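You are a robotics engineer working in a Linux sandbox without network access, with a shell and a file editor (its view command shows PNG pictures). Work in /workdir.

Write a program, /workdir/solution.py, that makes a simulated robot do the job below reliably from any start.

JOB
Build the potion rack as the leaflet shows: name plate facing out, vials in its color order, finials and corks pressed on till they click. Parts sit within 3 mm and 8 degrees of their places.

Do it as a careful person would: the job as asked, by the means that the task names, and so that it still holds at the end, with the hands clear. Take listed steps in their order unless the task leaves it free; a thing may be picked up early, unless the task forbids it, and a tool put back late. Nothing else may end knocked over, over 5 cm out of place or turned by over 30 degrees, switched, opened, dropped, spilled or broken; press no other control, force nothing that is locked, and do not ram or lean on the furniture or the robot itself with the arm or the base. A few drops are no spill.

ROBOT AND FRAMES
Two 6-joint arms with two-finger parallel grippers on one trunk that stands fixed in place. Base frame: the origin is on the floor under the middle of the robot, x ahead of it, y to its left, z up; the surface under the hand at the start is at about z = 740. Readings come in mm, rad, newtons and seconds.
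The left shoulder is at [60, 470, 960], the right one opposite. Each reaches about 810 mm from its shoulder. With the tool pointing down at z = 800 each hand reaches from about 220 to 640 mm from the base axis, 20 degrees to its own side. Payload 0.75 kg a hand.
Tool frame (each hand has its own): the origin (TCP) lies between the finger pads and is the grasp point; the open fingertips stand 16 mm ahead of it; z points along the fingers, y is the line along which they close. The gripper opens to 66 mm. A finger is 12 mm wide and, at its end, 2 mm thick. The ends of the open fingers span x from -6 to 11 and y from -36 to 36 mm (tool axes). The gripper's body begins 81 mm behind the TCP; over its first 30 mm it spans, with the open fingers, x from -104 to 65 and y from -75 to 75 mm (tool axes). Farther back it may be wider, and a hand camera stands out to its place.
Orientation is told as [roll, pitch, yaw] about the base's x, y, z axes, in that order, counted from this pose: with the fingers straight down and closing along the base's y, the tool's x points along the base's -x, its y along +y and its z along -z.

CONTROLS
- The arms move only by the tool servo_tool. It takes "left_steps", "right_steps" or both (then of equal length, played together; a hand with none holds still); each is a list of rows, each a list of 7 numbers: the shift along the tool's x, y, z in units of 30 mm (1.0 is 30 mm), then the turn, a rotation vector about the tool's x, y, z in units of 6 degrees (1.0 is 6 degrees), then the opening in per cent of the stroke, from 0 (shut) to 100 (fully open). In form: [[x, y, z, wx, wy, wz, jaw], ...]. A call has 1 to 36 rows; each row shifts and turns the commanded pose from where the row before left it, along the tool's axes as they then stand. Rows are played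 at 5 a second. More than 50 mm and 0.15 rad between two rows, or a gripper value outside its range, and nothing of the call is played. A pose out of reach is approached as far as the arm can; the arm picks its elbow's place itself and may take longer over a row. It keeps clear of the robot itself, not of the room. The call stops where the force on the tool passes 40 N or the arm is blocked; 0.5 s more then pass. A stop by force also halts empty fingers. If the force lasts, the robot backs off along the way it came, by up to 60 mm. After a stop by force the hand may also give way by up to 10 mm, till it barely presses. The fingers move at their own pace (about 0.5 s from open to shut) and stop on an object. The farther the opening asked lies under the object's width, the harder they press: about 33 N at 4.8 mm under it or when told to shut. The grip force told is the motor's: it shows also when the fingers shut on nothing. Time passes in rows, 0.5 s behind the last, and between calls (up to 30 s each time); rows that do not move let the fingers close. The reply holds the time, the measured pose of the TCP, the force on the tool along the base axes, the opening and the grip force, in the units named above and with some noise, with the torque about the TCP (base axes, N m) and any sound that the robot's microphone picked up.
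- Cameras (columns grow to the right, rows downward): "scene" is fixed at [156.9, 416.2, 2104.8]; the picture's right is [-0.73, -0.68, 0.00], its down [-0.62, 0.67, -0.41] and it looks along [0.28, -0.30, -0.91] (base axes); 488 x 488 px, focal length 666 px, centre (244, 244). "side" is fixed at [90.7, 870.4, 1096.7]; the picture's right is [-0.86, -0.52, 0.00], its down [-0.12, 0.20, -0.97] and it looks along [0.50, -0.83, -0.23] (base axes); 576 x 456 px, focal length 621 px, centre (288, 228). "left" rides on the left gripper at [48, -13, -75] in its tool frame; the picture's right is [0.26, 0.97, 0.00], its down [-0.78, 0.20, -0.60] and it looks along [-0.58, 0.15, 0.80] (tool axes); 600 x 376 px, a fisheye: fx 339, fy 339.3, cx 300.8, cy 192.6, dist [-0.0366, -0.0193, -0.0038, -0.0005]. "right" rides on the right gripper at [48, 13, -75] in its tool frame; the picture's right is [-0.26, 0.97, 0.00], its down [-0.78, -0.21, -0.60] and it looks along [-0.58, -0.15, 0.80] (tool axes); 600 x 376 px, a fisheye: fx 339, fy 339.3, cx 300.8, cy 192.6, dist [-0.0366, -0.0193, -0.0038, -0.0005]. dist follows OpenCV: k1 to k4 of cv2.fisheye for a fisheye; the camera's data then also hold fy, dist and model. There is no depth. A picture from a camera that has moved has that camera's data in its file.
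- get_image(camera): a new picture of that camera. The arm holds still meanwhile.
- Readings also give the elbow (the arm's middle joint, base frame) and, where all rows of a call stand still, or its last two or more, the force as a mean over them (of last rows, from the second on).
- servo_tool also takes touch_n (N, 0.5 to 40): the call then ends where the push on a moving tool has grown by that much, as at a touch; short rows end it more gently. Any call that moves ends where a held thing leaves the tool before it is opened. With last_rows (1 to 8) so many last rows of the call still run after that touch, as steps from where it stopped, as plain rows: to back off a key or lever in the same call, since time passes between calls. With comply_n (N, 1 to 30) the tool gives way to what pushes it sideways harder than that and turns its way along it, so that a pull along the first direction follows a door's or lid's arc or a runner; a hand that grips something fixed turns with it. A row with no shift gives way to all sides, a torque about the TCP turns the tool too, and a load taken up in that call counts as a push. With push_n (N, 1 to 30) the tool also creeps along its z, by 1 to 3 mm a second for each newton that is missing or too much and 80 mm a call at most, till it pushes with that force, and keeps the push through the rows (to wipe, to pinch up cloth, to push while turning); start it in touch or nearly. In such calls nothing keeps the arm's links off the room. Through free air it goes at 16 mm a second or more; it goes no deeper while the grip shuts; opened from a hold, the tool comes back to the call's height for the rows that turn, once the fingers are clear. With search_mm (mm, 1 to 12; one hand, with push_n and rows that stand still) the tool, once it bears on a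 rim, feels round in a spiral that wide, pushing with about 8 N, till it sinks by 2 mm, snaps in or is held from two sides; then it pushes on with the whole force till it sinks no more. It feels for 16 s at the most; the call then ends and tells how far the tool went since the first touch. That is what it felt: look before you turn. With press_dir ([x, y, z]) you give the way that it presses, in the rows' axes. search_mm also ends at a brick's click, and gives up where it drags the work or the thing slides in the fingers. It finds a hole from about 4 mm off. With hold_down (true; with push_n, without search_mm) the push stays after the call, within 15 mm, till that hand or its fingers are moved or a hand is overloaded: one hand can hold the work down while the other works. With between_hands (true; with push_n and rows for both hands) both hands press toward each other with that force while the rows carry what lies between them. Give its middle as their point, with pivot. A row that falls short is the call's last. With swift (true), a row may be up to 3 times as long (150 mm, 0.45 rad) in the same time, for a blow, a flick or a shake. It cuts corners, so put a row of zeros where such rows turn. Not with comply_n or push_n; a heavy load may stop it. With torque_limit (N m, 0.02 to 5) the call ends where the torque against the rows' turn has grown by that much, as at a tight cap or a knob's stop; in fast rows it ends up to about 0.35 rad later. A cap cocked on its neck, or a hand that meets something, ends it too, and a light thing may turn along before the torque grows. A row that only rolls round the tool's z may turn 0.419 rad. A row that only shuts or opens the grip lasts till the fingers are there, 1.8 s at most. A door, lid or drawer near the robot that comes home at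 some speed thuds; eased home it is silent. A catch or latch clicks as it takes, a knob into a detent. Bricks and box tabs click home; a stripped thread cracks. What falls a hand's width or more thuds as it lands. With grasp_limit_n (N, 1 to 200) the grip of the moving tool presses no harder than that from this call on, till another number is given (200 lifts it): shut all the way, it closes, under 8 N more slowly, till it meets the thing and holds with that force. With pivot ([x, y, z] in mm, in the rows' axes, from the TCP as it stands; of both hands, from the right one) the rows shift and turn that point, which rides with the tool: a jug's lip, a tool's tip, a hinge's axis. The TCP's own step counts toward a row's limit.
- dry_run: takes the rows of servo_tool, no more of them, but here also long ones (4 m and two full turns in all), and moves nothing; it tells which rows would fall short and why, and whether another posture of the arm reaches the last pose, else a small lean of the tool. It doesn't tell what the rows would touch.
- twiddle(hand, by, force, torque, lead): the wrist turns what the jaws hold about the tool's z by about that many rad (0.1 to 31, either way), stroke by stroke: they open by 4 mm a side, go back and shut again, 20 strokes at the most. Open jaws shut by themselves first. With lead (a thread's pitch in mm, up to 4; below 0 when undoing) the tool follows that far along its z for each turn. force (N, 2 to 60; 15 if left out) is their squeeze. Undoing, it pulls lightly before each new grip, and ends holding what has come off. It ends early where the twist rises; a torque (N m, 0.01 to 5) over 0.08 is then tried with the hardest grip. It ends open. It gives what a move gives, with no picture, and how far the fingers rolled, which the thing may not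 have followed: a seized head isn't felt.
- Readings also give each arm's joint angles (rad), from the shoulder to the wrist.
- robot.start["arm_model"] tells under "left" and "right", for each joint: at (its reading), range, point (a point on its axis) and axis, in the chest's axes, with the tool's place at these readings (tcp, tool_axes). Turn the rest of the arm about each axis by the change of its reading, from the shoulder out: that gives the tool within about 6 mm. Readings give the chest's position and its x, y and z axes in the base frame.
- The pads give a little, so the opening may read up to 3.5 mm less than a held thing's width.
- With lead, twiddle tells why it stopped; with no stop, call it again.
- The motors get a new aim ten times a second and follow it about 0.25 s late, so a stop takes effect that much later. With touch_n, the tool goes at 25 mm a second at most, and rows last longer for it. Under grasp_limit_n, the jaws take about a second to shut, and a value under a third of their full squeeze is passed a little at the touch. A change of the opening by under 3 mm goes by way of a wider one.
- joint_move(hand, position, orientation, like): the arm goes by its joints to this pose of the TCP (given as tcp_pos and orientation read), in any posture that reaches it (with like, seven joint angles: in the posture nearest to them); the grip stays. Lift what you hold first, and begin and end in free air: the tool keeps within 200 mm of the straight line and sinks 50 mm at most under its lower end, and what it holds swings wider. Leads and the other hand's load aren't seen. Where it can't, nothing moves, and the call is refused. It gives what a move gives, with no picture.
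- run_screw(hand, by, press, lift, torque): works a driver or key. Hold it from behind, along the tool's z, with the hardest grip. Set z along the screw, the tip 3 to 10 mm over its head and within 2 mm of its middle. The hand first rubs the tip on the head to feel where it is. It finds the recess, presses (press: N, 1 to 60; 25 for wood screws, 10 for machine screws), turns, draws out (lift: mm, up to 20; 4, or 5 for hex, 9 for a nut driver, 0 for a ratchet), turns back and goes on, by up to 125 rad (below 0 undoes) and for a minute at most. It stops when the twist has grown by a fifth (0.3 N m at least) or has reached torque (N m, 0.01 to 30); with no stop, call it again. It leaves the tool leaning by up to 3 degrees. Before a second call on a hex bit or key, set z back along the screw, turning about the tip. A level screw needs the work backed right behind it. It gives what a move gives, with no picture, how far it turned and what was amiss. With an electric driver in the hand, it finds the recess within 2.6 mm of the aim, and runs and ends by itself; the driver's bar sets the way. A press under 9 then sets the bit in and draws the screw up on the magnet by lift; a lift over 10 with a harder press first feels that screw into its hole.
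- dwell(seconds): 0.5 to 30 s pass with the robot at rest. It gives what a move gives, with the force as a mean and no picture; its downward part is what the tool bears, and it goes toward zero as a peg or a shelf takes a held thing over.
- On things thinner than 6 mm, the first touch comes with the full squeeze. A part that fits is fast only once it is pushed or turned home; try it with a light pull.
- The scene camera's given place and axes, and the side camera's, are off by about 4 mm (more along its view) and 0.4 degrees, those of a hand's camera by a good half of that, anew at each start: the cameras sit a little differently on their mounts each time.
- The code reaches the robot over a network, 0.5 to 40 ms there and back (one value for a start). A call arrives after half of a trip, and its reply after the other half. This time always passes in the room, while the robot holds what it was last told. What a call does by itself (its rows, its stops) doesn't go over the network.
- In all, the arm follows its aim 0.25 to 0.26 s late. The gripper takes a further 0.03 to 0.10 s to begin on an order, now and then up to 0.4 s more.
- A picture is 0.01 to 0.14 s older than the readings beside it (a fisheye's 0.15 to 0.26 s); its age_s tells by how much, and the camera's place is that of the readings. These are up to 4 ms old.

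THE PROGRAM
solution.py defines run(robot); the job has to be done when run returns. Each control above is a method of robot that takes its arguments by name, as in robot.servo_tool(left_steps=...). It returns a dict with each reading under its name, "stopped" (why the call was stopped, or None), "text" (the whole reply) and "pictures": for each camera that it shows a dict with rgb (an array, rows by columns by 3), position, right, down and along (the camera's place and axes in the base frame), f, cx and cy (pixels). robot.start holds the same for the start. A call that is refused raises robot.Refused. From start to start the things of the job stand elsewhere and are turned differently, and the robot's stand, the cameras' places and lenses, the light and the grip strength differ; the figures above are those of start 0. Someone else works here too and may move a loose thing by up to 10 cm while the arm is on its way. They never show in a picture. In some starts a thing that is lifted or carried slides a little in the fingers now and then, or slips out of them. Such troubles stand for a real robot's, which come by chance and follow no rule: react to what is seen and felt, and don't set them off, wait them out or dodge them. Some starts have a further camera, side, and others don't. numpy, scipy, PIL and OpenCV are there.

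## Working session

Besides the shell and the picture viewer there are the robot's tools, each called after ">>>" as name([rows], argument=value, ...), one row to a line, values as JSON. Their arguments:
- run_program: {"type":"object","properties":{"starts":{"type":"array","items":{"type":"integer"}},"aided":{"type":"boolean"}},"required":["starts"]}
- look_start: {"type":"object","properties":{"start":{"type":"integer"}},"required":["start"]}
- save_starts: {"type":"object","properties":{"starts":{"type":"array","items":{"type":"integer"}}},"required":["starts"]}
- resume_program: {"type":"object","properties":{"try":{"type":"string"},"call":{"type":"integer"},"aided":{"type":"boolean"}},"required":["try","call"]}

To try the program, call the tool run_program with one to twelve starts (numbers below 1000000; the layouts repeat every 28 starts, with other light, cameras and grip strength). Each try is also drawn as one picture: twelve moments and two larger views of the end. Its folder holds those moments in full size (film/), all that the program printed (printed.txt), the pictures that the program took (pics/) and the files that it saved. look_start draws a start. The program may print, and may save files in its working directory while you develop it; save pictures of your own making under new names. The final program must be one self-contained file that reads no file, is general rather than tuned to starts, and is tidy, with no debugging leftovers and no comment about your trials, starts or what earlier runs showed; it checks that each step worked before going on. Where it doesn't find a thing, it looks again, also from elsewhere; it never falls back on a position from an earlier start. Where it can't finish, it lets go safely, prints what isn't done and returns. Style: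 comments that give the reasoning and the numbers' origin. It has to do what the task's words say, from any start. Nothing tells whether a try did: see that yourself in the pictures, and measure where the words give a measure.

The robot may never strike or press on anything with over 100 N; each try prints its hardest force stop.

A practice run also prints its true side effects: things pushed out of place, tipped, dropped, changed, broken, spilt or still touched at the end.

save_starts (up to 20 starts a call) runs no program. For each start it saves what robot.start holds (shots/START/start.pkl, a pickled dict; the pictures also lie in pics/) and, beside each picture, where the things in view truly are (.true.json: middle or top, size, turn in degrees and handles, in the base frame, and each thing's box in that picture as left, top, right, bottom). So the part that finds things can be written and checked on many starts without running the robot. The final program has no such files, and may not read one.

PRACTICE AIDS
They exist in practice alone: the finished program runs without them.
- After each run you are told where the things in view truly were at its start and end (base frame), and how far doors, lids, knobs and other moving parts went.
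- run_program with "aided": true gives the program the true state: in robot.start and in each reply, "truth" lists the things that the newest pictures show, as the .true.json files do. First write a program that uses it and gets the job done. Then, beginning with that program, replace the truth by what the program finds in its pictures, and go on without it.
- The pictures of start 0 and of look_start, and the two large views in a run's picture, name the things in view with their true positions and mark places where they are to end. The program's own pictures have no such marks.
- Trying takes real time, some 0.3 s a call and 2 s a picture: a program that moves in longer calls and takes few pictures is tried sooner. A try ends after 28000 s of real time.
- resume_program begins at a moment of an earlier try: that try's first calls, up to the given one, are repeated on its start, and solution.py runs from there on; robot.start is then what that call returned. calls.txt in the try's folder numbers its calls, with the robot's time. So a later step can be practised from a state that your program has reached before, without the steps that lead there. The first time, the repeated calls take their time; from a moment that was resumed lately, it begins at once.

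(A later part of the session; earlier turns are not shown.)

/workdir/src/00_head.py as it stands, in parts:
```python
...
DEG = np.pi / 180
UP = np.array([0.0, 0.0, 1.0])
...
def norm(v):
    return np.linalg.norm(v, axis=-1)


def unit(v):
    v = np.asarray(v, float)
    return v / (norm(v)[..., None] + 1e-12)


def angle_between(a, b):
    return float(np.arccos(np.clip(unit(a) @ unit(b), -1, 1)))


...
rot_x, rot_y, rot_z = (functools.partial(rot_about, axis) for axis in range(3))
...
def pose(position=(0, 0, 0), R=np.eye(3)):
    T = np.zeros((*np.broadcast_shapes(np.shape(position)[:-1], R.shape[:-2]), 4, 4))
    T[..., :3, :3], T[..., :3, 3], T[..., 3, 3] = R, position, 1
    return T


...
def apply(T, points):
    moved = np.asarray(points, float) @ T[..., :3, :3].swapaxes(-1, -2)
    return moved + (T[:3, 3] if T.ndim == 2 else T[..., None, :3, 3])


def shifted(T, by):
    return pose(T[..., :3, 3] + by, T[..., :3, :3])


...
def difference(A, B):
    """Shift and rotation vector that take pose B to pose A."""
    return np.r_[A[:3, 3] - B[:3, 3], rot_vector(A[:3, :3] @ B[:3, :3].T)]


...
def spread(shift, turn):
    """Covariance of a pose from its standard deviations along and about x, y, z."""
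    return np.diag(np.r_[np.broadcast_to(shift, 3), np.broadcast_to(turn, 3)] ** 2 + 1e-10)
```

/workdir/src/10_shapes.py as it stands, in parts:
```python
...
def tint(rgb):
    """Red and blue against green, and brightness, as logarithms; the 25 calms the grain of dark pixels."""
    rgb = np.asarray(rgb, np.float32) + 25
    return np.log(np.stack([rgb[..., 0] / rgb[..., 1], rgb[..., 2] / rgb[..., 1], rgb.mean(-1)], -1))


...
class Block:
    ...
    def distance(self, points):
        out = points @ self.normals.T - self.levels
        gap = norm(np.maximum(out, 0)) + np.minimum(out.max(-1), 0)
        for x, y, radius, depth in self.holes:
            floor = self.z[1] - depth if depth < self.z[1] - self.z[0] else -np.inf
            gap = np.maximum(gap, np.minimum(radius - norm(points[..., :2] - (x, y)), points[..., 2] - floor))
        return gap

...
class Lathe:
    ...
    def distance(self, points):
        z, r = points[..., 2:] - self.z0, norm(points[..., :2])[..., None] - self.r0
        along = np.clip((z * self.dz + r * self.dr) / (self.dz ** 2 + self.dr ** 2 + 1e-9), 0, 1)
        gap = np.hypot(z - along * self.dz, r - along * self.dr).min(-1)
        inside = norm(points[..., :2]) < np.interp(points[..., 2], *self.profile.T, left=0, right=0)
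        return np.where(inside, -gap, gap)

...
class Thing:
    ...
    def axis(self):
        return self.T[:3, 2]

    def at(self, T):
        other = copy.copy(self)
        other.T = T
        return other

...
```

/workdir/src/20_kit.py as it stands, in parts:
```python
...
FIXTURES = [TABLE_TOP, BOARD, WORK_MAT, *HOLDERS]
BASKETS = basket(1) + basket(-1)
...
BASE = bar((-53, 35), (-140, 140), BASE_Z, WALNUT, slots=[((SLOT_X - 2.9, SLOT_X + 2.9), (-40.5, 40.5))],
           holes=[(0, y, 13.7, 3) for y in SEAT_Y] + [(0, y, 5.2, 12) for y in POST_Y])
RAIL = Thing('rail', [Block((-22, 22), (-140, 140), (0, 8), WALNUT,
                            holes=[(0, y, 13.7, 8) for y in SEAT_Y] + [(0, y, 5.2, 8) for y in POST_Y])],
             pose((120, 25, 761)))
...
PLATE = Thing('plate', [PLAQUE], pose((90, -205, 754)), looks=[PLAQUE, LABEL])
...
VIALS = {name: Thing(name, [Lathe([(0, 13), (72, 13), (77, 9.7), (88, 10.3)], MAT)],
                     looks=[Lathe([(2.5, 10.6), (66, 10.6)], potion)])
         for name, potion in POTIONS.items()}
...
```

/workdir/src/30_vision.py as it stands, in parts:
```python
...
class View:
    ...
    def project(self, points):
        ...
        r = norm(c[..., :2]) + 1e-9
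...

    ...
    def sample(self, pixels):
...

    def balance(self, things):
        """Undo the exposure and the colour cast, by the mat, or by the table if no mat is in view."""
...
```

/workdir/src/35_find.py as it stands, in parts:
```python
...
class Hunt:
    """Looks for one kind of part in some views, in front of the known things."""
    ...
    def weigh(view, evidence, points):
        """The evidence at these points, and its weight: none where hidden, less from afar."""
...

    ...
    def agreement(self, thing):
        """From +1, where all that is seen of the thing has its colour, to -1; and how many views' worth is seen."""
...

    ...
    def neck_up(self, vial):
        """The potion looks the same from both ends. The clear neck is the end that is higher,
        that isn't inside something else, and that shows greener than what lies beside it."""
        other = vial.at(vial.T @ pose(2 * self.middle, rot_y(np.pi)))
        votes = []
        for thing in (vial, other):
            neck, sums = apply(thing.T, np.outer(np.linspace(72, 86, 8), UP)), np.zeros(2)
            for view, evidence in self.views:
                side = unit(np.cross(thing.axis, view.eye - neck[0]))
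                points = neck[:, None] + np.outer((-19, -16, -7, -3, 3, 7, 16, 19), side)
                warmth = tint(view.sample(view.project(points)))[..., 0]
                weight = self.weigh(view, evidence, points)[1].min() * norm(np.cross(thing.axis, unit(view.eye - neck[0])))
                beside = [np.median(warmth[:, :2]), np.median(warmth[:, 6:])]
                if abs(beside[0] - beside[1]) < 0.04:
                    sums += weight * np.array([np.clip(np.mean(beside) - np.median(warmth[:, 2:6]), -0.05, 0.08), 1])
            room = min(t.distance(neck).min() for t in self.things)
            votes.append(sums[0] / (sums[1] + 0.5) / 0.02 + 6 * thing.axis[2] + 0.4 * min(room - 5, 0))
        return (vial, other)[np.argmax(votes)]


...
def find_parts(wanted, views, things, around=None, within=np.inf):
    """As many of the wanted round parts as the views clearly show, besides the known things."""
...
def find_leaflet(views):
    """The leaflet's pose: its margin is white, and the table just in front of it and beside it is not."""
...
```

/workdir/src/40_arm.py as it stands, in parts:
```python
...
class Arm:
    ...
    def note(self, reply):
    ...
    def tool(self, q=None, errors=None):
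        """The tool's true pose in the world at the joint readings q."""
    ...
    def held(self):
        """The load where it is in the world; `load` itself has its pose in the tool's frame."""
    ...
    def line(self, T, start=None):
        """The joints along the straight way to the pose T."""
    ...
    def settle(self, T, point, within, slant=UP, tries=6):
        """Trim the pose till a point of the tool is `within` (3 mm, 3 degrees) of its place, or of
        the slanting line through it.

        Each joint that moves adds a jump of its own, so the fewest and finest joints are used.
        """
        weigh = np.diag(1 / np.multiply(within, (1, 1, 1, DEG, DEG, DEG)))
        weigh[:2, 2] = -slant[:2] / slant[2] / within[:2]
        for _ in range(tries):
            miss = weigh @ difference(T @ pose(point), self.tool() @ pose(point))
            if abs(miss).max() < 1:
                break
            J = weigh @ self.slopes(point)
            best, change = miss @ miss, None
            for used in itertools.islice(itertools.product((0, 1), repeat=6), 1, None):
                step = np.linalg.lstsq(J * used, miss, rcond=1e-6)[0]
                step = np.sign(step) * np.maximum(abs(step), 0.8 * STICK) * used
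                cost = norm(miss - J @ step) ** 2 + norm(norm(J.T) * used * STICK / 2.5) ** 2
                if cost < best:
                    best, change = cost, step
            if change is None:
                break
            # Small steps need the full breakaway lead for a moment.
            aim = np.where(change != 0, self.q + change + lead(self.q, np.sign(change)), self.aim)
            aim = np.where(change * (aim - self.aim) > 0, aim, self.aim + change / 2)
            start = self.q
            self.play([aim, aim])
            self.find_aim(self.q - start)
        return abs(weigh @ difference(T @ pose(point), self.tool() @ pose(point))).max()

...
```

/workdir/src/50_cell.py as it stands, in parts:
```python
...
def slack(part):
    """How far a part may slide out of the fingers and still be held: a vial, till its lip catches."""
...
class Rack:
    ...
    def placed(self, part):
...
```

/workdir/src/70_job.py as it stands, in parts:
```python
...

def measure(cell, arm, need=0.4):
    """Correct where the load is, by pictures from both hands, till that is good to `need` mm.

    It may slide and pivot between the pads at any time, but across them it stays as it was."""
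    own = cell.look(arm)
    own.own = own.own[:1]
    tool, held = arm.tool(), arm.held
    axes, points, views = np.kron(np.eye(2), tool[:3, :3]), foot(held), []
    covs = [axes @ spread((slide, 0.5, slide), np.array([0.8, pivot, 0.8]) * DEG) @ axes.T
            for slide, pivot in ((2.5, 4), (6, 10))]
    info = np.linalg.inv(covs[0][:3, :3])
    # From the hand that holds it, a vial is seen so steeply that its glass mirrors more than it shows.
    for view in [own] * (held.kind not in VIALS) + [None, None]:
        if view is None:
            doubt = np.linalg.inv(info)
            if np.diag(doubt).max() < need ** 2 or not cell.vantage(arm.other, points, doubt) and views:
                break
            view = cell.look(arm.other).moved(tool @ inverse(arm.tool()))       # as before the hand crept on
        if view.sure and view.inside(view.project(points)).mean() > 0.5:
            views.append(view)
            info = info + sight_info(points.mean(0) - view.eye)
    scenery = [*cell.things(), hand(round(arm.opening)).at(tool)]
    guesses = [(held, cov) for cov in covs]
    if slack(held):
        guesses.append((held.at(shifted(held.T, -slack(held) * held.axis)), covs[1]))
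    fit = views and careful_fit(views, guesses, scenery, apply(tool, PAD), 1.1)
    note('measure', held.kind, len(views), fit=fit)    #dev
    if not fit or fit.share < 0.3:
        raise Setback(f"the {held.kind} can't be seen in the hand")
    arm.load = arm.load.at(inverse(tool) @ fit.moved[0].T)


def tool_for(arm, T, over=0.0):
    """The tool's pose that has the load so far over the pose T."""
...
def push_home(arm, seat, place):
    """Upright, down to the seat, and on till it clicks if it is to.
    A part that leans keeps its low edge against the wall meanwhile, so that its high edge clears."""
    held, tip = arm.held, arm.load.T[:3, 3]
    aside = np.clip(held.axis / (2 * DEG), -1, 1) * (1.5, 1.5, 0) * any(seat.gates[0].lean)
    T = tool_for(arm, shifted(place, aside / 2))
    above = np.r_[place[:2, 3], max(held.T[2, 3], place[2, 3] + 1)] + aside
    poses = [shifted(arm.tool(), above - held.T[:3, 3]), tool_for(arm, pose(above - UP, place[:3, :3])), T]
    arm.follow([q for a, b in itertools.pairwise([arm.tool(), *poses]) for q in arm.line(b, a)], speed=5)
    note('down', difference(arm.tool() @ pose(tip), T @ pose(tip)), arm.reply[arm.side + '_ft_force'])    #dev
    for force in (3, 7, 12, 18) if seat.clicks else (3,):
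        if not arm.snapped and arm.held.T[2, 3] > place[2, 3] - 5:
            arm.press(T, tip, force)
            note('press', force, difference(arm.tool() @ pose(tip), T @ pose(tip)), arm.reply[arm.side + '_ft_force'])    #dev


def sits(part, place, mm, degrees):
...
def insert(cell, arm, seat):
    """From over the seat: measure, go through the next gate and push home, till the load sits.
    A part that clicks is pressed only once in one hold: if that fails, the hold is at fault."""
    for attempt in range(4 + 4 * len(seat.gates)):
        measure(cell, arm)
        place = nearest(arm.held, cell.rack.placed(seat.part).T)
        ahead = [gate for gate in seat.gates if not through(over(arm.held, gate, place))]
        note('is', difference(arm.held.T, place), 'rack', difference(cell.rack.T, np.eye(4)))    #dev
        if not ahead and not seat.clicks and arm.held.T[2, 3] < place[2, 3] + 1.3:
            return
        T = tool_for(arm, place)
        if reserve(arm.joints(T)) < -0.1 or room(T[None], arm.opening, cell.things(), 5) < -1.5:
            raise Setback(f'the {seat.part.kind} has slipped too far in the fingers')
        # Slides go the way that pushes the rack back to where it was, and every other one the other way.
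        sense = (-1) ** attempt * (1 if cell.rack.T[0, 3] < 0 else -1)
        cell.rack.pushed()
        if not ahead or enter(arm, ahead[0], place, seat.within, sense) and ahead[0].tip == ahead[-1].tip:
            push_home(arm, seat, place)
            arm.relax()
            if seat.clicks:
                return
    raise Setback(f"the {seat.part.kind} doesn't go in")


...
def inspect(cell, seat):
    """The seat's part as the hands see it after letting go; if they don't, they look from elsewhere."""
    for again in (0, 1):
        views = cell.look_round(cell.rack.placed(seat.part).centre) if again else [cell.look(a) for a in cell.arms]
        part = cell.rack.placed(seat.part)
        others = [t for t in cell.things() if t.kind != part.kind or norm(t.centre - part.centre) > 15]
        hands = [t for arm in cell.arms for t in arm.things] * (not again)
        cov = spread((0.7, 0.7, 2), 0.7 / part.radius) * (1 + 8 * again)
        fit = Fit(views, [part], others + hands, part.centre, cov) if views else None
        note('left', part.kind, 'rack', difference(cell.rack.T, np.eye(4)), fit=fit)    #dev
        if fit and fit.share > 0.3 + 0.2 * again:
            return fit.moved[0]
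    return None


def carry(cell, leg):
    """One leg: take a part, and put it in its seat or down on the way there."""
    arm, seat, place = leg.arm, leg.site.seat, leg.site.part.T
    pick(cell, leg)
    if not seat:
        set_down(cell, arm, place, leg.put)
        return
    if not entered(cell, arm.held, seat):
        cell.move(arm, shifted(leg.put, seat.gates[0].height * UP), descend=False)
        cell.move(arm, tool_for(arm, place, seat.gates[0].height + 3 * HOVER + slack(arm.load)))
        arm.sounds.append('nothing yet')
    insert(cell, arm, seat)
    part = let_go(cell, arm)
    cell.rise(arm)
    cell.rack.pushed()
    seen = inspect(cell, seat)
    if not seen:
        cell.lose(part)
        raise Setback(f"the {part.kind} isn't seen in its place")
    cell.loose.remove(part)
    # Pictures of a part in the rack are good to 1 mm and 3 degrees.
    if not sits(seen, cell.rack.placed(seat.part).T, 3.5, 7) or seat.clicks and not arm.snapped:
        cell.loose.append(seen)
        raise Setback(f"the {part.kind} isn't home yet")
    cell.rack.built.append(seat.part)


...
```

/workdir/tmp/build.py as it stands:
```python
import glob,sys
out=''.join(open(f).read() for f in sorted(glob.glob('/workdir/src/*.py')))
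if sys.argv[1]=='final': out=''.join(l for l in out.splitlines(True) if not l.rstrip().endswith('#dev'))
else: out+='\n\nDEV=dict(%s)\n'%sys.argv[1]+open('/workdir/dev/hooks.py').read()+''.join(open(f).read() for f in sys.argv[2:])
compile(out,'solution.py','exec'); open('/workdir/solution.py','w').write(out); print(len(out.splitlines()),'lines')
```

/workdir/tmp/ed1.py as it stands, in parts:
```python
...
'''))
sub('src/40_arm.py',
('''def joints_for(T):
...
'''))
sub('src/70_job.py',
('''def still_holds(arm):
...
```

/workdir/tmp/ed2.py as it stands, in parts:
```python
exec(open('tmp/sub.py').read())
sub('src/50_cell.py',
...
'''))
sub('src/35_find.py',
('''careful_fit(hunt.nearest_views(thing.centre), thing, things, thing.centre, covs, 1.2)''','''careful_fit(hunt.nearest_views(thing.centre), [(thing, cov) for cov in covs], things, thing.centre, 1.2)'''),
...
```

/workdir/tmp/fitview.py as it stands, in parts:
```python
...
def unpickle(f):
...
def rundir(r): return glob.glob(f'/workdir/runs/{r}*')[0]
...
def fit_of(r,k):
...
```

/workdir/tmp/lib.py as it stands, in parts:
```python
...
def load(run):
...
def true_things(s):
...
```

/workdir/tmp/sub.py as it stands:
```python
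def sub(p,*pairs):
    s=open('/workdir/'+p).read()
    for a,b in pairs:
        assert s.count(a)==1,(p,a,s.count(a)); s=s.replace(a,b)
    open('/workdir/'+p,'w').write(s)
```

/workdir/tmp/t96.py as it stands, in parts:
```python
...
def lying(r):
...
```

```bash
cd /workdir && python3 tmp/t95.py '[12][901]' 'post|plate|rail' all | cut -c1-170 | sed -E 's/M\([^)]*\)//g' | awk '{printf "%s  ||  ", $0; if (NR%2==0) print ""}' | cut -c1-330 | head -50
```

```text
19/57 pla e-0.1 t1 P1,-0.2 e-0.9 t1 L0.4,-0.1 true0.5 t0  ||  19/57 pos e0.0 t0 P1,-0.3 e0.2 t1 L0.4,-0.9 true0.0 t0  ||  
19/57 pos e-0.5 t1 P0,-0.6 e-0.9 t1 L0.4,-1.1 true0.0 t0  ||  19/57 rai e-0.7 t1 e0.1 t2 P2,-1.4 e-0.6 t1 L1.2,-0.9 true-1.0 t0  ||  
19/63 pla e-0.2 t0 P4,6.7 e-0.8 t0 P3,5.9 e-0.8 t1 P3,-0.5 e-0.9 t0 L0.5,-0.2 true0.5 t0  ||  19/63 pos e0.1 t1 P0,-0.0 e-0.3 t1 L0.5,-0.7 true0.0 t0  ||  
19/63 pos e-0.4 t0 P1,-0.1 e-0.8 t1 L1.0,-1.2 true0.0 t0  ||  19/63 rai e0.4 t1 e0.1 t2 P2,-1.2 e-0.6 t1 L0.9,-1.4 true-1.0 t0  ||  
19/65 pla e-0.1 t1 P1,0.4 e-0.3 t0 L0.4,-0.3 true0.5 t0  ||  19/65 pos e0.1 t1 P1,0.4 e-0.2 t1 L0.5,-0.7 true0.0 t0  ||  
19/65 pos e-0.6 t0 x e-1.1 t1 x e-1.2 t1 P1,-1.1 e-1.3 t1 L0.5,-0.9 true0.0 t0  ||  19/65 rai e0.1 t1 e-0.6 t3 P0,-1.3 e0.5 t0 L0.9,-0.9 true-1.0 t0  ||  
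19/72 pla e-0.4 t1 P2,-0.1 e-0.6 t0 L0.5,-0.1 true0.5 t0  ||  19/72 pos e0.2 t1 x e-0.2 t0 P1,-0.5 e0.0 t1 L0.4,-0.4 true0.0 t0  ||  
19/72 pos e-0.8 t2 P1,-0.7 e-0.5 t2 L0.4,-0.6 true0.0 t0  ||  19/72 rai e0.0 t0 e-0.2 t2 P1,-1.2 e-0.5 t1 L0.8,-1.2 true-1.0 t0  ||  
19/75 pla e-0.6 t0 x e-0.9 t8 P1,-0.6 e-0.6 t0 P1,-0.6 e-0.7 t0 L0.5,-0.2 true0.5 t0  ||  19/75 pos e0.0 t0 x e-0.6 t3 P0,-0.4 e-0.1 t1 L0.4,-0.7 true0.0 t0  ||  
19/75 pos e-0.7 t2 P3,-0.7 e-1.2 t0 L0.8,-1.2 true0.0 t0  ||  19/75 rai e-0.6 t0 e-0.8 t2 P0,-1.5 e-0.0 t1 L0.4,-1.6 true-1.0 t0  ||  
19/76 pla e-0.4 t1 x e-0.9 t7 P2,3.3 e0.1 t5 P0,0.1 e-0.3 t0 L0.3,-0.1 true0.5 t0  ||  19/76 pos e-0.2 t1 P1,0.3 e0.0 t1 L0.2,-0.9 true0.0 t0  ||  
20/104 pla e-0.6 t0 P1,0.0 e-0.5 t1 L0.2,-0.1 true0.5 t0  ||  20/104 pos e0.4 t1 P0,0.4 e-0.9 t1 L0.3,-0.7 true0.0 t0  ||  
20/104 pos e-1.0 t2 P3,-1.0 e-0.9 t0 L0.1,-1.1 true0.0 t0  ||  20/104 rai e0.1 t1 e-0.1 t2 x e-0.1 t3 P1,-0.3 e-0.1 t1 P1,-1.1 e0.4 t0 L1.0,-1.0 true-1.0 t0  ||  
20/56 pla e-1.1 t0 P1,-0.1 e-0.5 t0 L0.4,-0.1 true0.5 t0  ||  20/56 pos e0.8 t0 x e2.3 t2 x e2.8 t4 x e2.4 t4 x e2.6 t4 x e2.8 t4 x e2.6 t4 x M(5  ||  
20/56 pos e1.2 t0 P0,0.3 e-0.3 t0 L0.4,-0.6 true0.0 t0  ||  20/56 pos e0.0 t1 P1,-0.4 e-0.4 t1 L0.4,-0.8 true0.0 t0  ||  
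20/56 rai e0.7 t1 e-0.2 t2 P1,-1.1 e-0.4 t1 L0.8,-1.1 true-1.0 t0  ||  20/58 pla e-1.4 t2 P2,-1.3 e-0.9 t2 L0.2,-0.2 true0.5 t0  ||  
20/58 pos e0.1 t1 P0,0.1 e0.2 t0 L0.2,-0.8 true0.0 t0  ||  20/58 pos e-0.5 t1 P0,-0.3 e-1.0 t0 L0.4,-0.5 true0.0 t0  ||  
20/58 rai e-0.4 t1 e-0.5 t2 x e0.4 t2 P2,-0.6 e0.3 t2 L0.6,-0.5 true-1.0 t0  ||  20/69 pla e-0.5 t1 P2,-0.1 e0.3 t0 L0.7,0.0 true0.5 t0  ||  
20/69 pos e-0.9 t0 P0,-0.7 e-0.6 t1 L0.5,-0.6 true0.0 t0  ||  20/69 pos e-0.1 t1 P0,-0.5 e-0.9 t0 L0.4,-0.6 true0.0 t0  ||  
20/69 rai e-0.2 t4 e0.6 t2 P0,-0.5 e1.1 t2 L0.3,-0.6 true-1.0 t0  ||  20/70 pla e-0.7 t1 P2,-0.0 e-0.2 t1 L0.6,0.1 true0.5 t0  ||  
20/70 pos e-0.4 t0 P0,-0.3 e-0.2 t1 L0.4,-0.6 true0.0 t0  ||  20/70 pos e0.5 t1 P1,0.3 e0.2 t1 L0.2,-0.5 true0.0 t0  ||  
20/70 rai e0.3 t1 e0.3 t1 P0,-1.3 e0.4 t0 L0.4,-0.8 true-1.0 t0  ||  20/73 pla e-0.3 t0 P2,-0.4 e-0.2 t0 L0.3,-0.0 true0.5 t0  ||  
20/73 pos e-0.5 t0 P1,-0.5 e0.1 t1 L1.1,-1.2 true0.0 t0  ||  20/73 pos e-0.7 t1 P2,-0.7 e-0.6 t0 L0.4,-0.6 true0.0 t0  ||  
20/73 rai e0.2 t1 e-0.1 t3 P1,-1.0 e-0.1 t0 L1.0,-0.9 true-1.0 t0  ||  20/74 pla e0.3 t1 P1,0.3 e-0.6 t1 L0.2,-0.1 true0.5 t0  ||  
20/74 pos e0.3 t0 P0,0.0 e0.0 t1 L1.6,-1.0 true0.0 t0  ||  20/74 pos e0.3 t0 P1,0.4 e-0.4 t1 L0.1,-0.8 true0.0 t0  ||  
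20/74 rai e-0.3 t1 e0.4 t2 P1,-1.4 e-0.0 t1 L2.1,-0.9 true-1.0 t0  ||  20/77 pla e-0.3 t0 P1,-0.0 e-0.8 t0 L0.4,0.1 true0.5 t0  ||  
20/77 pos e1.2 t1 x e-0.2 t2 x e2.2 t2 x e0.4 t2 P1,0.6 e0.5 t1 L0.3,-0.7 true0.0 t0  ||  20/77 pos e-0.6 t1 x e-0.3 t3 P1,-0.2 e-0.3 t1 L0.5,-1.3 true0.0 t0  ||  
20/77 rai e-0.0 t2 e-0.5 t2 P2,-1.6 e-0.6 t0 L0.5,-0.8 true-1.0 t0  ||  21/107 pla e-0.3 t1 P2,-0.4 e-0.7 t1 L0.4,0.0 true0.5 t0  ||  
21/107 pos e-0.2 t1 P0,-0.1 e-0.3 t0 L0.5,-0.9 true0.0 t0  ||  21/107 pos e-1.1 t2 P1,-0.7 e0.2 t0 L0.7,-0.5 true0.0 t0  ||  
21/107 rai e-0.5 t1 e-0.5 t1 P1,-1.2 e0.1 t1 L1.1,-1.0 true-1.0 t0  ||  21/109 pla e0.1 t1 P1,0.0 e-0.6 t0 L0.9,-0.3 true0.5 t0  ||  
21/109 pos e-0.2 t1 P0,0.1 e0.1 t1 L0.2,-0.8 true0.0 t0  ||  21/109 pos e-0.7 t2 P1,-0.8 e-1.4 t1 L0.4,-1.0 true0.0 t0  ||  
21/109 rai e0.2 t0 e0.0 t2 P1,-1.1 e0.4 t1 L0.6,-0.7 true-1.0 t0  ||  21/110 pla e-0.6 t1 P4,5.9 e-0.6 t1 P2,-1.6 e-1.0 t0 P3,3.1 e-0.7 t1 P1,1.5 e-0.2 t3 P1,2.0 e-0.  ||  
21/110 pla e-0.3 t0 L0.3,-0.2 true0.5 t0  ||  21/110 pos e0.0 t1 P1,0.3 e-0.2 t0 L0.4,-0.7 true0.0 t0  ||  
21/110 pos e-1.0 t1 P1,-1.7 e0.1 t0 L2.0,-0.1 true0.0 t0  ||  21/110 rai e-0.4 t1 x e-0.0 t1 e0.0 t1 P1,-1.5 e-0.2 t1 L0.4,-1.0 true-1.0 t0  ||  
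21/111 pla e-0.1 t0 P2,-0.0 e-0.8 t0 L0.5,-1.3 true0.5 t0  ||  21/111 pos e0.7 t2 P1,0.3 e-0.4 t0 L0.3,-0.5 true0.0 t0  ||  
21/111 pos e-0.4 t1 P1,-0.4 e-0.2 t0 L0.4,-0.2 true0.0 t0  ||  21/111 rai e-0.2 t1 e0.1 t2 P1,-0.8 e-0.5 t1 L0.9,-1.3 true-1.0 t0  ||  
21/87 pla e-0.5 t0 P1,0.0 e-0.6 t1 L0.4,-0.2 true0.5 t0  ||  21/87 pos e0.3 t1 P0,0.2 e0.3 t0 L0.4,-0.8 true0.0 t0  ||  
21/87 pos e-1.0 t1 P1,-0.8 e-1.4 t1 P2,-1.0 e-1.7 t1 P2,-1.4 e-1.6 t0 L0.1,-1.1 true0.0 t0  ||  21/87 rai e-0.1 t0 e-0.3 t2 P1,-1.1 e-0.3 t5 L1.0,-1.5 true-1.0 t0  ||  
21/92 pla e-0.5 t0 P1,-0.1 e-0.8 t0 P1,-0.2 e-0.1 t0 L0.6,-0.4 true0.5 t0  ||  21/92 pos e2.7 t1 P0,1.8 e-0.2 t1 L0.4,-0.8 true0.0 t0  ||  
21/92 pos e-0.8 t1 x e-1.1 t1 P1,-1.2 e-1.1 t0 L0.9,-0.3 true0.0 t0  ||  21/92 rai e-0.5 t0 x e-0.5 t2 e-0.4 t3 P1,-0.9 e-1.2 t1 L0.8,-0.9 true-1.0 t0  ||  
21/94 pla e-0.1 t0 x e-0.2 t7 x e-0.7 t7 P0,-0.5 e-0.4 t1 L0.6,-0.0 true0.5 t0  ||  21/94 pos e-0.4 t0 x e-0.2 t0 P1,-0.4 e-0.2 t1 L0.1,-0.8 true0.0 t0  ||  
21/94 pos e-0.6 t1 P1,-0.9 e-1.4 t1 L0.4,-1.2 true0.0 t0  ||  21/94 rai   ||  
21/94 rai e0.2 t0 e2.6 t2 e0.8 t2 x e0.0 t3 P2,-0.9 e-0.1 t1 L0.4,-1.1 true-1.0 t0  ||  21/99 pla e-1.1 t1 P5,6.6 e-0.7 t0 P4,5.9 e-0.6 t0 P1,-0.8 e-0.8 t0 L0.6,-0.2 true0.5 t0  ||  
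21/99 pos e-0.7 t1 x e0.0 t0 P1,0.1 e-0.3 t3 L0.1,-0.2 true0.0 t0  ||  21/99 pos e-0.3 t1 P0,-0.9 e-0.6 t0 L0.7,-0.5 true0.0 t0  ||  
21/99 rai e0.2 t1 e-0.6 t2 e0.2 t4 P1,-1.0 e-0.5 t1 L0.6,-0.9 true-1.0 t0  ||  
```

```bash
cd /workdir && python3 tmp/t95.py '[12][901]' 'red|yellow|green|blue|purple' | cut -c1-260; python3 tmp/t95.py '[12][901]' 'red|yellow|green|blue|purple' all | wc -l
```

```text
19/57 gre M(133 1.6 r1)e0.7 t1 P1,-0.5 M(74 -0.1 r1)e-0.1 t0 P1,-0.6 M(63 -0.7 r0)e0.2 t1 L0.6,-0.6 true-1.0 t0
19/63 blu M(139 2.1 r1)e0.5 t1 P4,2.8 M(47 0.5 r1)e0.8 t2 P0,-0.4 M(41 -0.1 r1)e-0.1 t1 L0.4,-0.3 true-1.0 t0
19/63 pur M(136 2.5 r1)e1.3 t1 x M(128 -0.2 r1)e0.8 t5 P0,-0.6 M(75 0.9 r0)e2.0 t1 P1,0.9 M(53 -1.0 r1)e1.0 t1 L0.5,-0.3 true-1.0 t0
19/65 red M(149 2.8 r1)e1.5 t1 x M(71 -0.6 r1)e0.0 t0
19/65 red M(135 0.6 r2)e0.5 t0 P1,2.6 M(93 1.2 r1)e0.7 t2 P1,0.1 M(94 -0.6 r1)e0.9 t2 L0.4,-0.8 true-1.0 t0
19/65 yel M(118 0.5 r2)e-0.1 t1 P1,3.0 M(55 0.4 r2)e0.4 t2 x M(72 -0.3 r2)e-0.2 t3 P1,-1.3 M(91 0.6 r1)e0.5 t2 L0.9,-0.4 true-1.0 t0
19/65 gre M(134 1.5 r2)e0.1 t2 x M(123 9.8 r1)e10.0 t7 M(66 -9.5 r1)e1.1 t1
19/65 gre M(139 0.8 r1)e1.5 t1 P2,3.8 M(68 -1.2 r1)e-0.1 t1 P2,-1.1 M(54 -0.1 r0)e0.1 t1 L0.5,-0.9 true-1.0 t0
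19/65 blu M(126 1.7 r0)e0.6 t1 P1,3.3 M(75 1.0 r1)e2.0 t0 P1,0.9 M(71 1.0 r0)e1.7 t1 x M(49 -2.7 r0)e0.2 t1 L0.8,-0.7 true-1.0 t0
19/72 gre 
19/72 blu M(155 0.3 r1)e0.9 t1 M(129 -0.8 r2)e0.8 t1
19/75 red M(127 0.8 r1)e0.9 t0 P1,-0.5 M(91 0.9 r2)e1.3 t1 P1,1.2 M(71 -0.0 r0)e1.6 t3 x M(86 -0.9 r1)e1.5 t3 L0.8,-0.8 true-1.0 t0
19/75 blu 
19/75 pur M(112 1.6 r3)e1.0 t2 M(81 -0.1 r1)e0.9 t2
19/75 pur M(138 0.7 r0)e1.2 t1 x M(85 -2.8 r1)e-1.6 t6 x M(67 -1.2 r1)e-3.8 t5 x M(124 4.7 r0)e-0.3 t6 P1,-0.9 M(62 -0.3 r1)e0.4 t1 L0.6,-0.7 true-1.0 t0
20/104 yel M(123 -1.5 r2)e0.4 t1 P2,3.2 M(71 -1.4 r3)e0.7 t3 x M(63 0.3 r1)e0.2 t1 L0.7,-0.6 true-1.0 t0
20/104 gre M(126 -2.2 r0)e22.6 t1 P10,20.7 M(102 -14.4 r8)e6.1 t4 x M(117 -6.9 r2)e0.4 t1 L0.9,-0.7 true-1.0 t0
20/56 gre M(60 1.4 r2)e-18.0 t0 M(41 0.9 r5)e-13.3 t3
20/56 gre 
20/56 blu M(144 -0.4 r1)e0.7 t1 P3,3.3 M(79 -0.2 r1)e-0.2 t1 P0,-1.1 M(77 0.9 r1)e0.8 t1 L1.1,-0.8 true-1.0 t0
20/56 pur M(117 0.9 r0)e1.5 t1 P2,3.1 M(80 1.8 r1)e2.1 t1 x M(75 0.3 r0)e1.7 t2 P1,0.6 M(79 -0.2 r0)e1.6 t1 L0.8,-0.5 true-1.0 t0
20/58 blu M(144 1.2 r1)e1.5 t1 P4,3.7 M(76 -0.5 r1)e0.2 t0 P0,-0.5 M(74 0.7 r0)e1.7 t0 L0.4,-0.9 true-1.0 t0
20/69 yel M(72 3.2 r1)e0.3 t1 P1,-0.5 M(62 1.1 r0)e2.4 t0 P1,0.8 M(59 0.5 r0)e2.3 t0 L1.0,-1.2 true-1.0 t0
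20/69 gre M(142 0.2 r1)e0.6 t0 P3,2.9 M(75 -0.2 r1)e-0.1 t1 P1,-0.8 M(64 -0.1 r0)e0.1 t1 L1.2,-0.3 true-1.0 t0
20/69 pur M(126 2.2 r0)e1.4 t1 P3,1.0 M(84 -0.7 r11)e-1.3 t12 P1,-2.1 M(60 -0.0 r1)e-1.0 t2 L0.9,-1.0 true-1.0 t0
20/74 yel M(105 1.7 r1)e-0.2 t2 P3,2.7 M(56 0.4 r1)e-0.3 t1 x M(55 0.5 r1)e0.7 t1 L0.5,-0.5 true-1.0 t0
20/74 blu M(154 -20.9 r5)e-0.8 t4 x M(141 0.6 r1)e-0.0 t5 P1,-1.0 M(120 0.1 r1)e0.3 t1 L0.1,-0.9 true-1.0 t0
20/77 red M(70 -0.2 r1)e0.6 t0
20/77 red M(60 3.1 r1)e1.1 t2 P2,3.7 M(80 0.2 r3)e1.9 t3 P1,0.4 M(80 -0.3 r0)e1.2 t0 L0.8,-0.8 true-1.0 t0
20/77 yel M(130 0.9 r1)e1.3 t2 x M(131 -0.7 r0)e0.0 t6 x M(81 0.5 r3)e0.8 t3 P1,-0.8 M(74 0.0 r0)e0.2 t0 L0.2,-0.7 true-1.0 t0
20/77 blu M(139 1.6 r0)e1.6 t0 x M(139 -0.4 r0)e0.7 t5 x M(118 0.7 r0)e1.1 t5 P1,0.2 M(68 -1.4 r1)e0.7 t0 L0.8,-0.9 true-1.0 t0
21/107 red M(147 1.0 r1)e0.8 t1 P0,-0.5 M(92 -0.5 r1)e0.3 t0 P1,-0.6 M(68 0.1 r0)e0.3 t1 P1,-0.5 M(46 -0.4 r0)e0.3 t1 L0.7,-0.8 true-1.0 t0
21/107 yel M(131 3.0 r1)e0.8 t1 P2,3.2 M(66 -0.5 r1)e0.1 t1 P0,-0.7 M(55 -0.2 r1)e0.4 t1 L0.9,-0.8 true-1.0 t0
21/107 gre M(148 1.6 r1)e1.1 t1 P1,-0.5 M(70 -0.2 r0)e0.0 t0 x M(71 0.5 r1)e1.5 t2 L1.3,-0.9 true-1.0 t0
21/109 yel M(126 -2.1 r1)e20.1 t179 x M(66 0.4 r13)e18.2 t160 M(76 -0.6 r10)e3.8 t99
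21/109 yel M(162 -0.3 r1)e19.0 t179 P9,18.8 M(78 2.9 r6)e18.8 t175 P1,-2.2 M(41 -2.8 r2)e-4.0 t180 L0.6,4.9 true-1.0 t180 L0.6,18.0 true-1.0 t180
21/109 yel M(78 -1.5 r1)e17.5 t179 x M(44 1.2 r1)e3.0 t180 x M(62 -1.2 r2)e0.6 t178 L1.6,0.2 true-1.0 t180
21/109 gre M(144 2.4 r1)e0.6 t1 P2,3.4 M(70 -0.4 r0)e1.1 t0 P1,-0.3 M(61 -0.2 r1)e0.3 t1 P1,-0.5 M(76 0.8 r1)e1.2 t0 L0.2,0.4 true-1.0 t0
21/110 red M(139 0.7 r1)e0.4 t1 P1,-0.4 M(85 -0.8 r2)e0.4 t2 P0,-1.0 M(69 -0.2 r0)e-0.1 t1 L0.9,-0.5 true-1.0 t0
21/110 gre M(149 0.8 r0)e0.3 t0 P1,-0.8 M(65 -0.1 r1)e1.2 t1 P2,-0.3 M(59 2.0 r1)e3.3 t0 x M(58 -1.4 r0)e1.5 t1 L1.0,0.8 true-1.0 t0
21/111 red M(140 2.8 r1)e1.5 t2 P3,3.8 M(88 0.5 r3)e1.6 t3 P1,0.9 M(60 -2.1 r0)e-0.0 t0 L1.1,-1.0 true-1.0 t0
21/111 yel M(97 2.7 r1)e1.2 t1 P2,3.6 M(61 0.7 r2)e1.5 t1 P1,0.7 M(55 -3.6 r0)e-1.6 t1 L0.8,-1.0 true-1.0 t0
21/87 red M(147 3.4 r1)e1.1 t0 P2,2.8 M(85 0.2 r1)e0.6 t2 P1,0.1 M(89 -0.3 r1)e1.0 t2 L0.3,-0.9 true-1.0 t0
21/87 blu M(138 0.7 r1)e-0.5 t1 P1,2.4 M(84 0.3 r1)e0.5 t1 P1,0.0 M(81 0.3 r1)e1.3 t1 L0.4,0.4 true-1.0 t0
21/92 pur M(135 2.7 r0)e0.6 t1 P3,2.8 M(81 -0.1 r0)e0.9 t0 P1,-0.4 M(58 0.1 r0)e0.6 t1 L0.7,-1.5 true-1.0 t0
21/94 red M(137 -0.1 r1)e0.7 t0 P2,2.9 M(41 -3.2 r8)e-2.6 t2 P1,-0.3 M(34 -0.0 r2)e-1.8 t7 L2.5,1.9 true2.0 t8
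21/94 yel M(143 1.6 r1)e0.9 t1 P2,2.7 M(81 -1.2 r1)e-0.3 t2 P1,-0.9 M(63 1.0 r1)e0.7 t1 L1.0,-0.7 true-1.0 t0
21/94 gre M(160 -0.1 r1)e0.9 t1 x M(119 -0.9 r1)e-0.0 t5 P1,-0.8 M(67 -0.4 r0)e0.3 t0 P1,-0.6 M(64 -0.5 r1)e0.5 t0 L0.3,-1.2 true-1.0 t0
21/94 blu M(133 2.1 r1)e0.7 t1 P1,-0.7 M(40 0.5 r1)e1.6 t1 P1,0.5 M(74 -0.2 r0)e1.4 t1 P0,0.3 M(43 -0.4 r0)e1.2 t1 L0.8,-0.6 true-1.0 t0
21/94 pur M(136 1.5 r1)e0.3 t1 P2,2.4 M(74 0.4 r1)e0.9 t1 P1,0.4 M(60 -0.1 r1)e0.7 t1 P0,-0.1 M(65 -0.7 r1)e0.6 t0 L1.0,-1.7 true-1.0 t0
21/99 blu M(161 1.7 r0)e0.4 t1 P1,2.3 M(72 -0.9 r0)e0.0 t1 P1,-1.1 M(70 0.5 r1)e0.1 t1 L0.5,-0.8 true-1.0 t0
116
```

```bash
cd /workdir && cp -r src src_bak5 && cat > tmp/e1.py <<'E'
exec(open('tmp/sub.py').read())
sub('src/35_find.py',
('''        """The potion looks the same from both ends. The clear neck is the end that is higher,
        that isn't inside something else, and that shows greener than what lies beside it."""
''','''        """The potion looks the same from both ends. The clear neck is the end that is higher, that
        isn't inside something else, and that shows greener (by 5 %) than what lies round it."""
'''),
('''            neck, sums = apply(thing.T, np.outer(np.linspace(72, 86, 8), UP)), np.zeros(2)
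            for view, evidence in self.views:
                side = unit(np.cross(thing.axis, view.eye - neck[0]))
                points = neck[:, None] + np.outer((-19, -16, -7, -3, 3, 7, 16, 19), side)
                warmth = tint(view.sample(view.project(points)))[..., 0]
                weight = self.weigh(view, evidence, points)[1].min() * norm(np.cross(thing.axis, unit(view.eye - neck[0])))
                beside = [np.median(warmth[:, :2]), np.median(warmth[:, 6:])]
                if abs(beside[0] - beside[1]) < 0.04:
                    sums += weight * np.array([np.clip(np.mean(beside) - np.median(warmth[:, 2:6]), -0.05, 0.08), 1])
            room = min(t.distance(neck).min() for t in self.things)
            votes.append(sums[0] / (sums[1] + 0.5) / 0.02 + 6 * thing.axis[2] + 0.4 * min(room - 5, 0))
''','''            line, sums = apply(thing.T, np.outer(np.r_[72:87:2, 94, 97, 100], UP)), np.zeros(2)
            for view, evidence in self.views:
                side = np.cross(thing.axis, unit(view.eye - line[0]))
                points = line[:, None] + np.outer((-19, -16, -7, -3, 3, 7, 16, 19), unit(side))
                warmth = tint(view.sample(view.project(points)))[..., 0]
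                # To the left, to the right and beyond: one of these may well be something else.
                around = np.median([np.median(w) for w in (warmth[:8, :2], warmth[:8, 6:], warmth[8:, 2:6])])
                greener = np.clip((around - np.median(warmth[:8, 2:6])) / 0.05, 0, 1)
                sums += self.weigh(view, evidence, points[:8])[1].min() * norm(side) * np.array([greener - 0.5, 1])
            room = min(t.distance(line[:8]).min() for t in self.things)
            votes.append(4 * sums[0] / (sums[1] + 0.5) + 6 * thing.axis[2] + 0.4 * min(room - 5, 0))
'''))
sub('src/40_arm.py',
('''            miss = weigh @ difference(T @ pose(point), self.tool() @ pose(point))
            if abs(miss).max() < 1:
                break
''','''            off = difference(T @ pose(point), self.tool() @ pose(point))
            miss = weigh @ off
            if abs(miss).max() < 1 or norm(off[:3]) > 8:        # friction leaves 5 mm at most: it is blocked
                break
'''))
sub('src/70_job.py',
('''def measure(cell, arm, need=0.4):
    """Correct where the load is, by pictures from both hands, till that is good to `need` mm.

    It may slide and pivot between the pads at any time, but across them it stays as it was."""
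''','''def measure(cell, arm, need=0.4, half_hidden=False):
    """Correct where the load is, by pictures from both hands, till that is good to `need` mm.

    It may slide and pivot between the pads at any time, but across them it stays as it was.
    Of a half hidden load the pictures tell less than the last ones did, so it is only trimmed."""
'''),
('''            for slide, pivot in ((2.5, 4), (6, 10))]
''','''            for slide, pivot in ([(0.5, 2)] if half_hidden else [(2.5, 4), (6, 10)])]
'''),
('''    if slack(held):
''','''    if slack(held) and not half_hidden:
'''),
('''    T = tool_for(arm, shifted(place, aside / 2))
''','''    T = tool_for(arm, shifted(place, aside / 2 * (len(seat.gates) == 1)))       # a second gate is met in the middle
'''),
('''    A part that clicks is pressed only once in one hold: if that fails, the hold is at fault."""
    for attempt in range(4 + 4 * len(seat.gates)):
        measure(cell, arm)
''','''    A part that clicks is pressed only once in one hold: if that fails, the hold is at fault."""
    def vial_within(height):
        return seat.part.kind in VIALS and arm.held.T[2, 3] < seat.part.T[2, 3] + height

    for attempt in range(4 + 4 * len(seat.gates)):
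        measure(cell, arm, half_hidden=attempt > 0 and vial_within(6))
'''),
('''            if seat.clicks:
                return
''','''            if seat.clicks or vial_within(1.7):     # on the rim of its dimple, a vial stops 3 mm higher
                return
'''),
('''        cov = spread((0.7, 0.7, 2), 0.7 / part.radius) * (1 + 8 * again)
''','''        if part.kind in VIALS and views:        # in a vial on its head the potion stands 20 mm higher
            hunt, inverted = Hunt(part, views, others + hands), part.at(part.T @ pose(2 * part.middle, rot_y(np.pi)))
            note('  ends', *hunt.agreement(part), *hunt.agreement(inverted))    #dev
            part = inverted if hunt.agreement(inverted)[0] > hunt.agreement(part)[0] + 0.25 else part
        cov = spread((0.7, 0.7, 2), 0.7 / part.radius) * (1 + 8 * again)
'''),
('''    # Pictures of a part in the rack are good to 1 mm and 3 degrees.
    if not sits(seen, cell.rack.placed(seat.part).T, 3.5, 7) or seat.clicks and not arm.snapped:
''','''    # Pictures of a part in the rack are good to 1 mm and 3 degrees, and show it up to 1 mm low.
    home = arm.snapped if seat.clicks else seen.T[2, 3] < place[2, 3] + 1.2
    if not home or not sits(seen, cell.rack.placed(seat.part).T, 3.5, 7):
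'''))
E
python3 tmp/e1.py && python3 tmp/build.py "setbacks=8" && head -12 tmp/lib.py | cut -c1-200 && cat > tmp/t100.py <<'E'
exec(open('/workdir/tmp/t96.py').read().split("if __name__=='__main__':\n  rows")[0])
for r in sys.argv[1:]:
    for V,things,p in lying(r):
        H=Hunt(p,V,things); q=H.neck_up(p); print(r,p.kind,'kept' if q is p else 'FLIPPED')
E
for r in 017_start5 019_start63 019_start72 020_start104 021_start109 021_start110; do OMP_NUM_THREADS=1 timeout 300 python3 tmp/t100.py $r 2>&1 | tail -9; done
cat > tmp/t101.py <<'E'
exec(open('/workdir/tmp/fitview.py').read().split("if __name__")[0])
for r in sys.argv[1:]:
    o=[]
    for k,d in enumerate(unpickle(rundir(r)+'/fits.pkl')):
        if d['tag']=='left' and d['movers'][0][0] in VIALS:
            V,M,S,p,cov,step=fit_of(r,k); part=M[0]; H=Hunt(part,V,S); inv=part.at(part.T @ pose(2 * part.middle, rot_y(np.pi)))
            o.append('%s %.2f/%.2f(%.1f)'%(part.kind[:3],H.agreement(part)[0],H.agreement(inv)[0],H.agreement(part)[1]))
    print(r,*o)
E
for r in 021_start109 021_start110 021_start94 021_start87 021_start92 021_start99 021_start107 021_start111 020_start56 020_start104; do OMP_NUM_THREADS=1 timeout 300 python3 tmp/t101.py $r 2>&1 | tail -3; done
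```

```text
2269 lines
import glob,pickle,sys,time,json
for _f in sorted(glob.glob('/workdir/src/*.py')): exec(compile(open(_f).read(),_f,'exec'))
np.set_printoptions(precision=2,suppress=True,linewidth=200)
sys.path.append('/workdir/tmp')
from plot import plot,grid
from truth import truth
def start(s): return pickle.load(open(f'/workdir/shots/{s}/start.pkl','rb'))
def origin(s): r=[t for t in truth(s%28) if t['name']=='rack rail'][0]['centre']; return np.array([r[0]-120,r[1]-25,0.])
def read_pose(r,h): return pose(r[h+'_tcp_pos'],Rotation.from_euler('xyz',r[h+'_orientation']).as_matrix()@np.diag([-1.,1,-1]))
def draw(v,fits=(),sc=1,box=None,gamma=1,text=None):
    x0,y0,x1,y1=box or (0,0,*v.size)
    M=np.array([[sc,0,(0.5-x0)*sc-.5],[0,sc,(0.5-y0)*sc-.5]],np.float32)
017_start5 green kept
017_start5 blue kept
019_start63 blue kept
019_start72 red kept
020_start104 blue kept
021_start109 yellow FLIPPED
021_start110 purple kept
021_start109 red 0.91/0.23(1.4) yel 0.33/0.70(1.7) yel 0.69/0.93(1.7) yel 0.69/0.72(1.3) gre 1.00/0.15(0.7) blu 0.91/0.34(1.2) pur 0.95/0.29(1.5)
021_start110 red 0.73/0.20(1.5) yel 0.85/0.37(1.3) gre 0.98/0.35(0.7) blu 0.80/0.28(1.3) pur 0.86/0.23(1.4)
021_start94 red 0.47/0.12(0.9) yel 0.63/0.17(1.2) gre 0.91/0.22(1.1) blu 0.89/0.23(1.4) pur 0.93/0.48(0.6)
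021_start87 red 0.86/0.24(1.6) yel 0.74/0.20(1.2) gre 0.81/0.17(1.2) blu 0.91/0.78(0.6) pur 0.94/0.16(1.5)
021_start92 red 0.89/0.26(1.4) yel 0.79/0.14(1.3) gre 0.76/0.05(1.2) blu 0.87/0.47(1.1) pur 0.94/0.23(1.4)
021_start99 red 0.83/0.22(1.4) yel 0.93/0.25(1.3) gre 0.89/0.16(1.4) blu 0.88/0.32(1.3) pur 0.94/0.27(1.5)
021_start107 red 0.82/0.43(1.4) yel 0.87/0.34(1.2) gre 0.96/0.24(1.4) blu 0.89/0.40(1.2) pur 0.95/0.33(1.5)
021_start111 red 0.84/0.17(1.5) yel 0.85/0.18(1.5) gre 0.88/0.19(0.7) blu 0.84/0.32(1.2) pur 0.83/0.24(1.5)
020_start56 red 0.83/0.21(1.5) yel 0.86/0.25(1.3) gre 0.66/0.25(1.0) blu 0.82/0.53(1.1) pur 0.81/0.03(1.5)
020_start104 red 0.83/0.23(1.5) yel 0.83/0.29(1.3) gre 0.87/0.30(1.3) blu 0.75/0.10(1.5) pur 0.86/0.21(1.5)
```

```bash
cd /workdir && sed -i 's/hunt.agreement(part)\[0\] + 0.25/hunt.agreement(part)[0] + 0.1/' src/70_job.py && cat tmp/all27.sh; cat tmp/t27.py | cut -c1-220 | head -30
```

```text
export OMP_NUM_THREADS=1; for s in 28 29 30 33 35 37 44 46 47 48 49 55; do echo $s; done | xargs -P2 -n1 timeout 60 python3 tmp/t27.py 2>&1 | grep -v rms
exec(open('tmp/lib.py').read())
for s in map(int,sys.argv[1:]):
    log,V=load(f'011_start{s}'); TT=true_things(s); S=V[14]; S.own=[]; S.balance(FIXTURES); V=V[:14]; t0=time.time(); REJECTED.clear()
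    lf=find_leaflet(V+[S]); t1=time.time(); known=[*FIXTURES,*BASKETS,lf,RAIL,PLATE]
    F=find_parts(ROUND_PARTS,V,known); print(s,len(F),'leaflet',lf.T[:2,3],np.arctan2(lf.T[1,0],lf.T[0,0]).round(2),'%.1f %.1f'%(t1-t0,time.time()-t1),'min agr %.2f'%min(f.agreement[0] for f in F),'rej',[(r.kind,round(fl
    E=[]
    for f in F:
        t=min((t for t in TT if t.kind==f.kind),key=lambda t:norm(t.centre-f.centre)); e=f.centre-t.centre; tilt=angle_between(f.axis,UP)/DEG; E.append(e)
        if norm(e)>2 or abs(tilt-t.tilt)>5 or f.agreement[0]<.45 or (t.odd and f.kind in POTIONS): print('   ',f.kind,t.centre,'err',e,'tilt %d true %d'%(tilt,t.tilt),'axis',f.axis,np.array(f.agreement),(f.scores/f.score
    print('    rms',np.sqrt(np.median(np.array(E)**2,0)))
    pickle.dump([(f.kind,f.T) for f in [lf,*F]],open(f'tmp/found{s}.pkl','wb'))
```

```bash
cd /workdir && cat > tmp/t27b.py <<'E'
exec(open('tmp/lib.py').read())
for s in map(int,sys.argv[1:]):
    log,V=load(f'011_start{s}'); TT=true_things(s); S=V[14]; S.own=[]; S.balance(FIXTURES); V=V[:14]
    lf=find_leaflet(V+[S]); known=[*FIXTURES,*BASKETS,lf,RAIL,PLATE,BASE]
    F=find_parts(list(VIALS.values()),V,known); o=[]
    for f in F:
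        t=min((t for t in TT if t.kind==f.kind),key=lambda t:norm(t.centre-f.centre)); e=f.centre-t.centre; tilt=angle_between(f.axis,UP)/DEG
        if tilt>3 or norm(e)>3: o.append('%s err %.1f tilt %d/%d'%(f.kind,norm(e),tilt,t.tilt))
    print(s,len(F),*o)
E
export OMP_NUM_THREADS=1; for s in 30 33 35 44 46 47 48; do echo $s; done | xargs -P2 -n1 timeout 100 python3 tmp/t27b.py 2>&1 | tail -12
```

```text
33 5 green err 1.3 tilt 91/90 blue err 1.1 tilt 90/90
30 5 yellow err 0.9 tilt 24/24
35 5 blue err 1.3 tilt 50/50
44 5 red err 1.4 tilt 85/85
46 5 yellow err 0.9 tilt 21/21
47 5 purple err 0.4 tilt 21/21
48 5 blue err 0.8 tilt 90/90
```

```bash
cd /workdir && python3 tmp/build.py "setbacks=10"
```

```text
2269 lines
```

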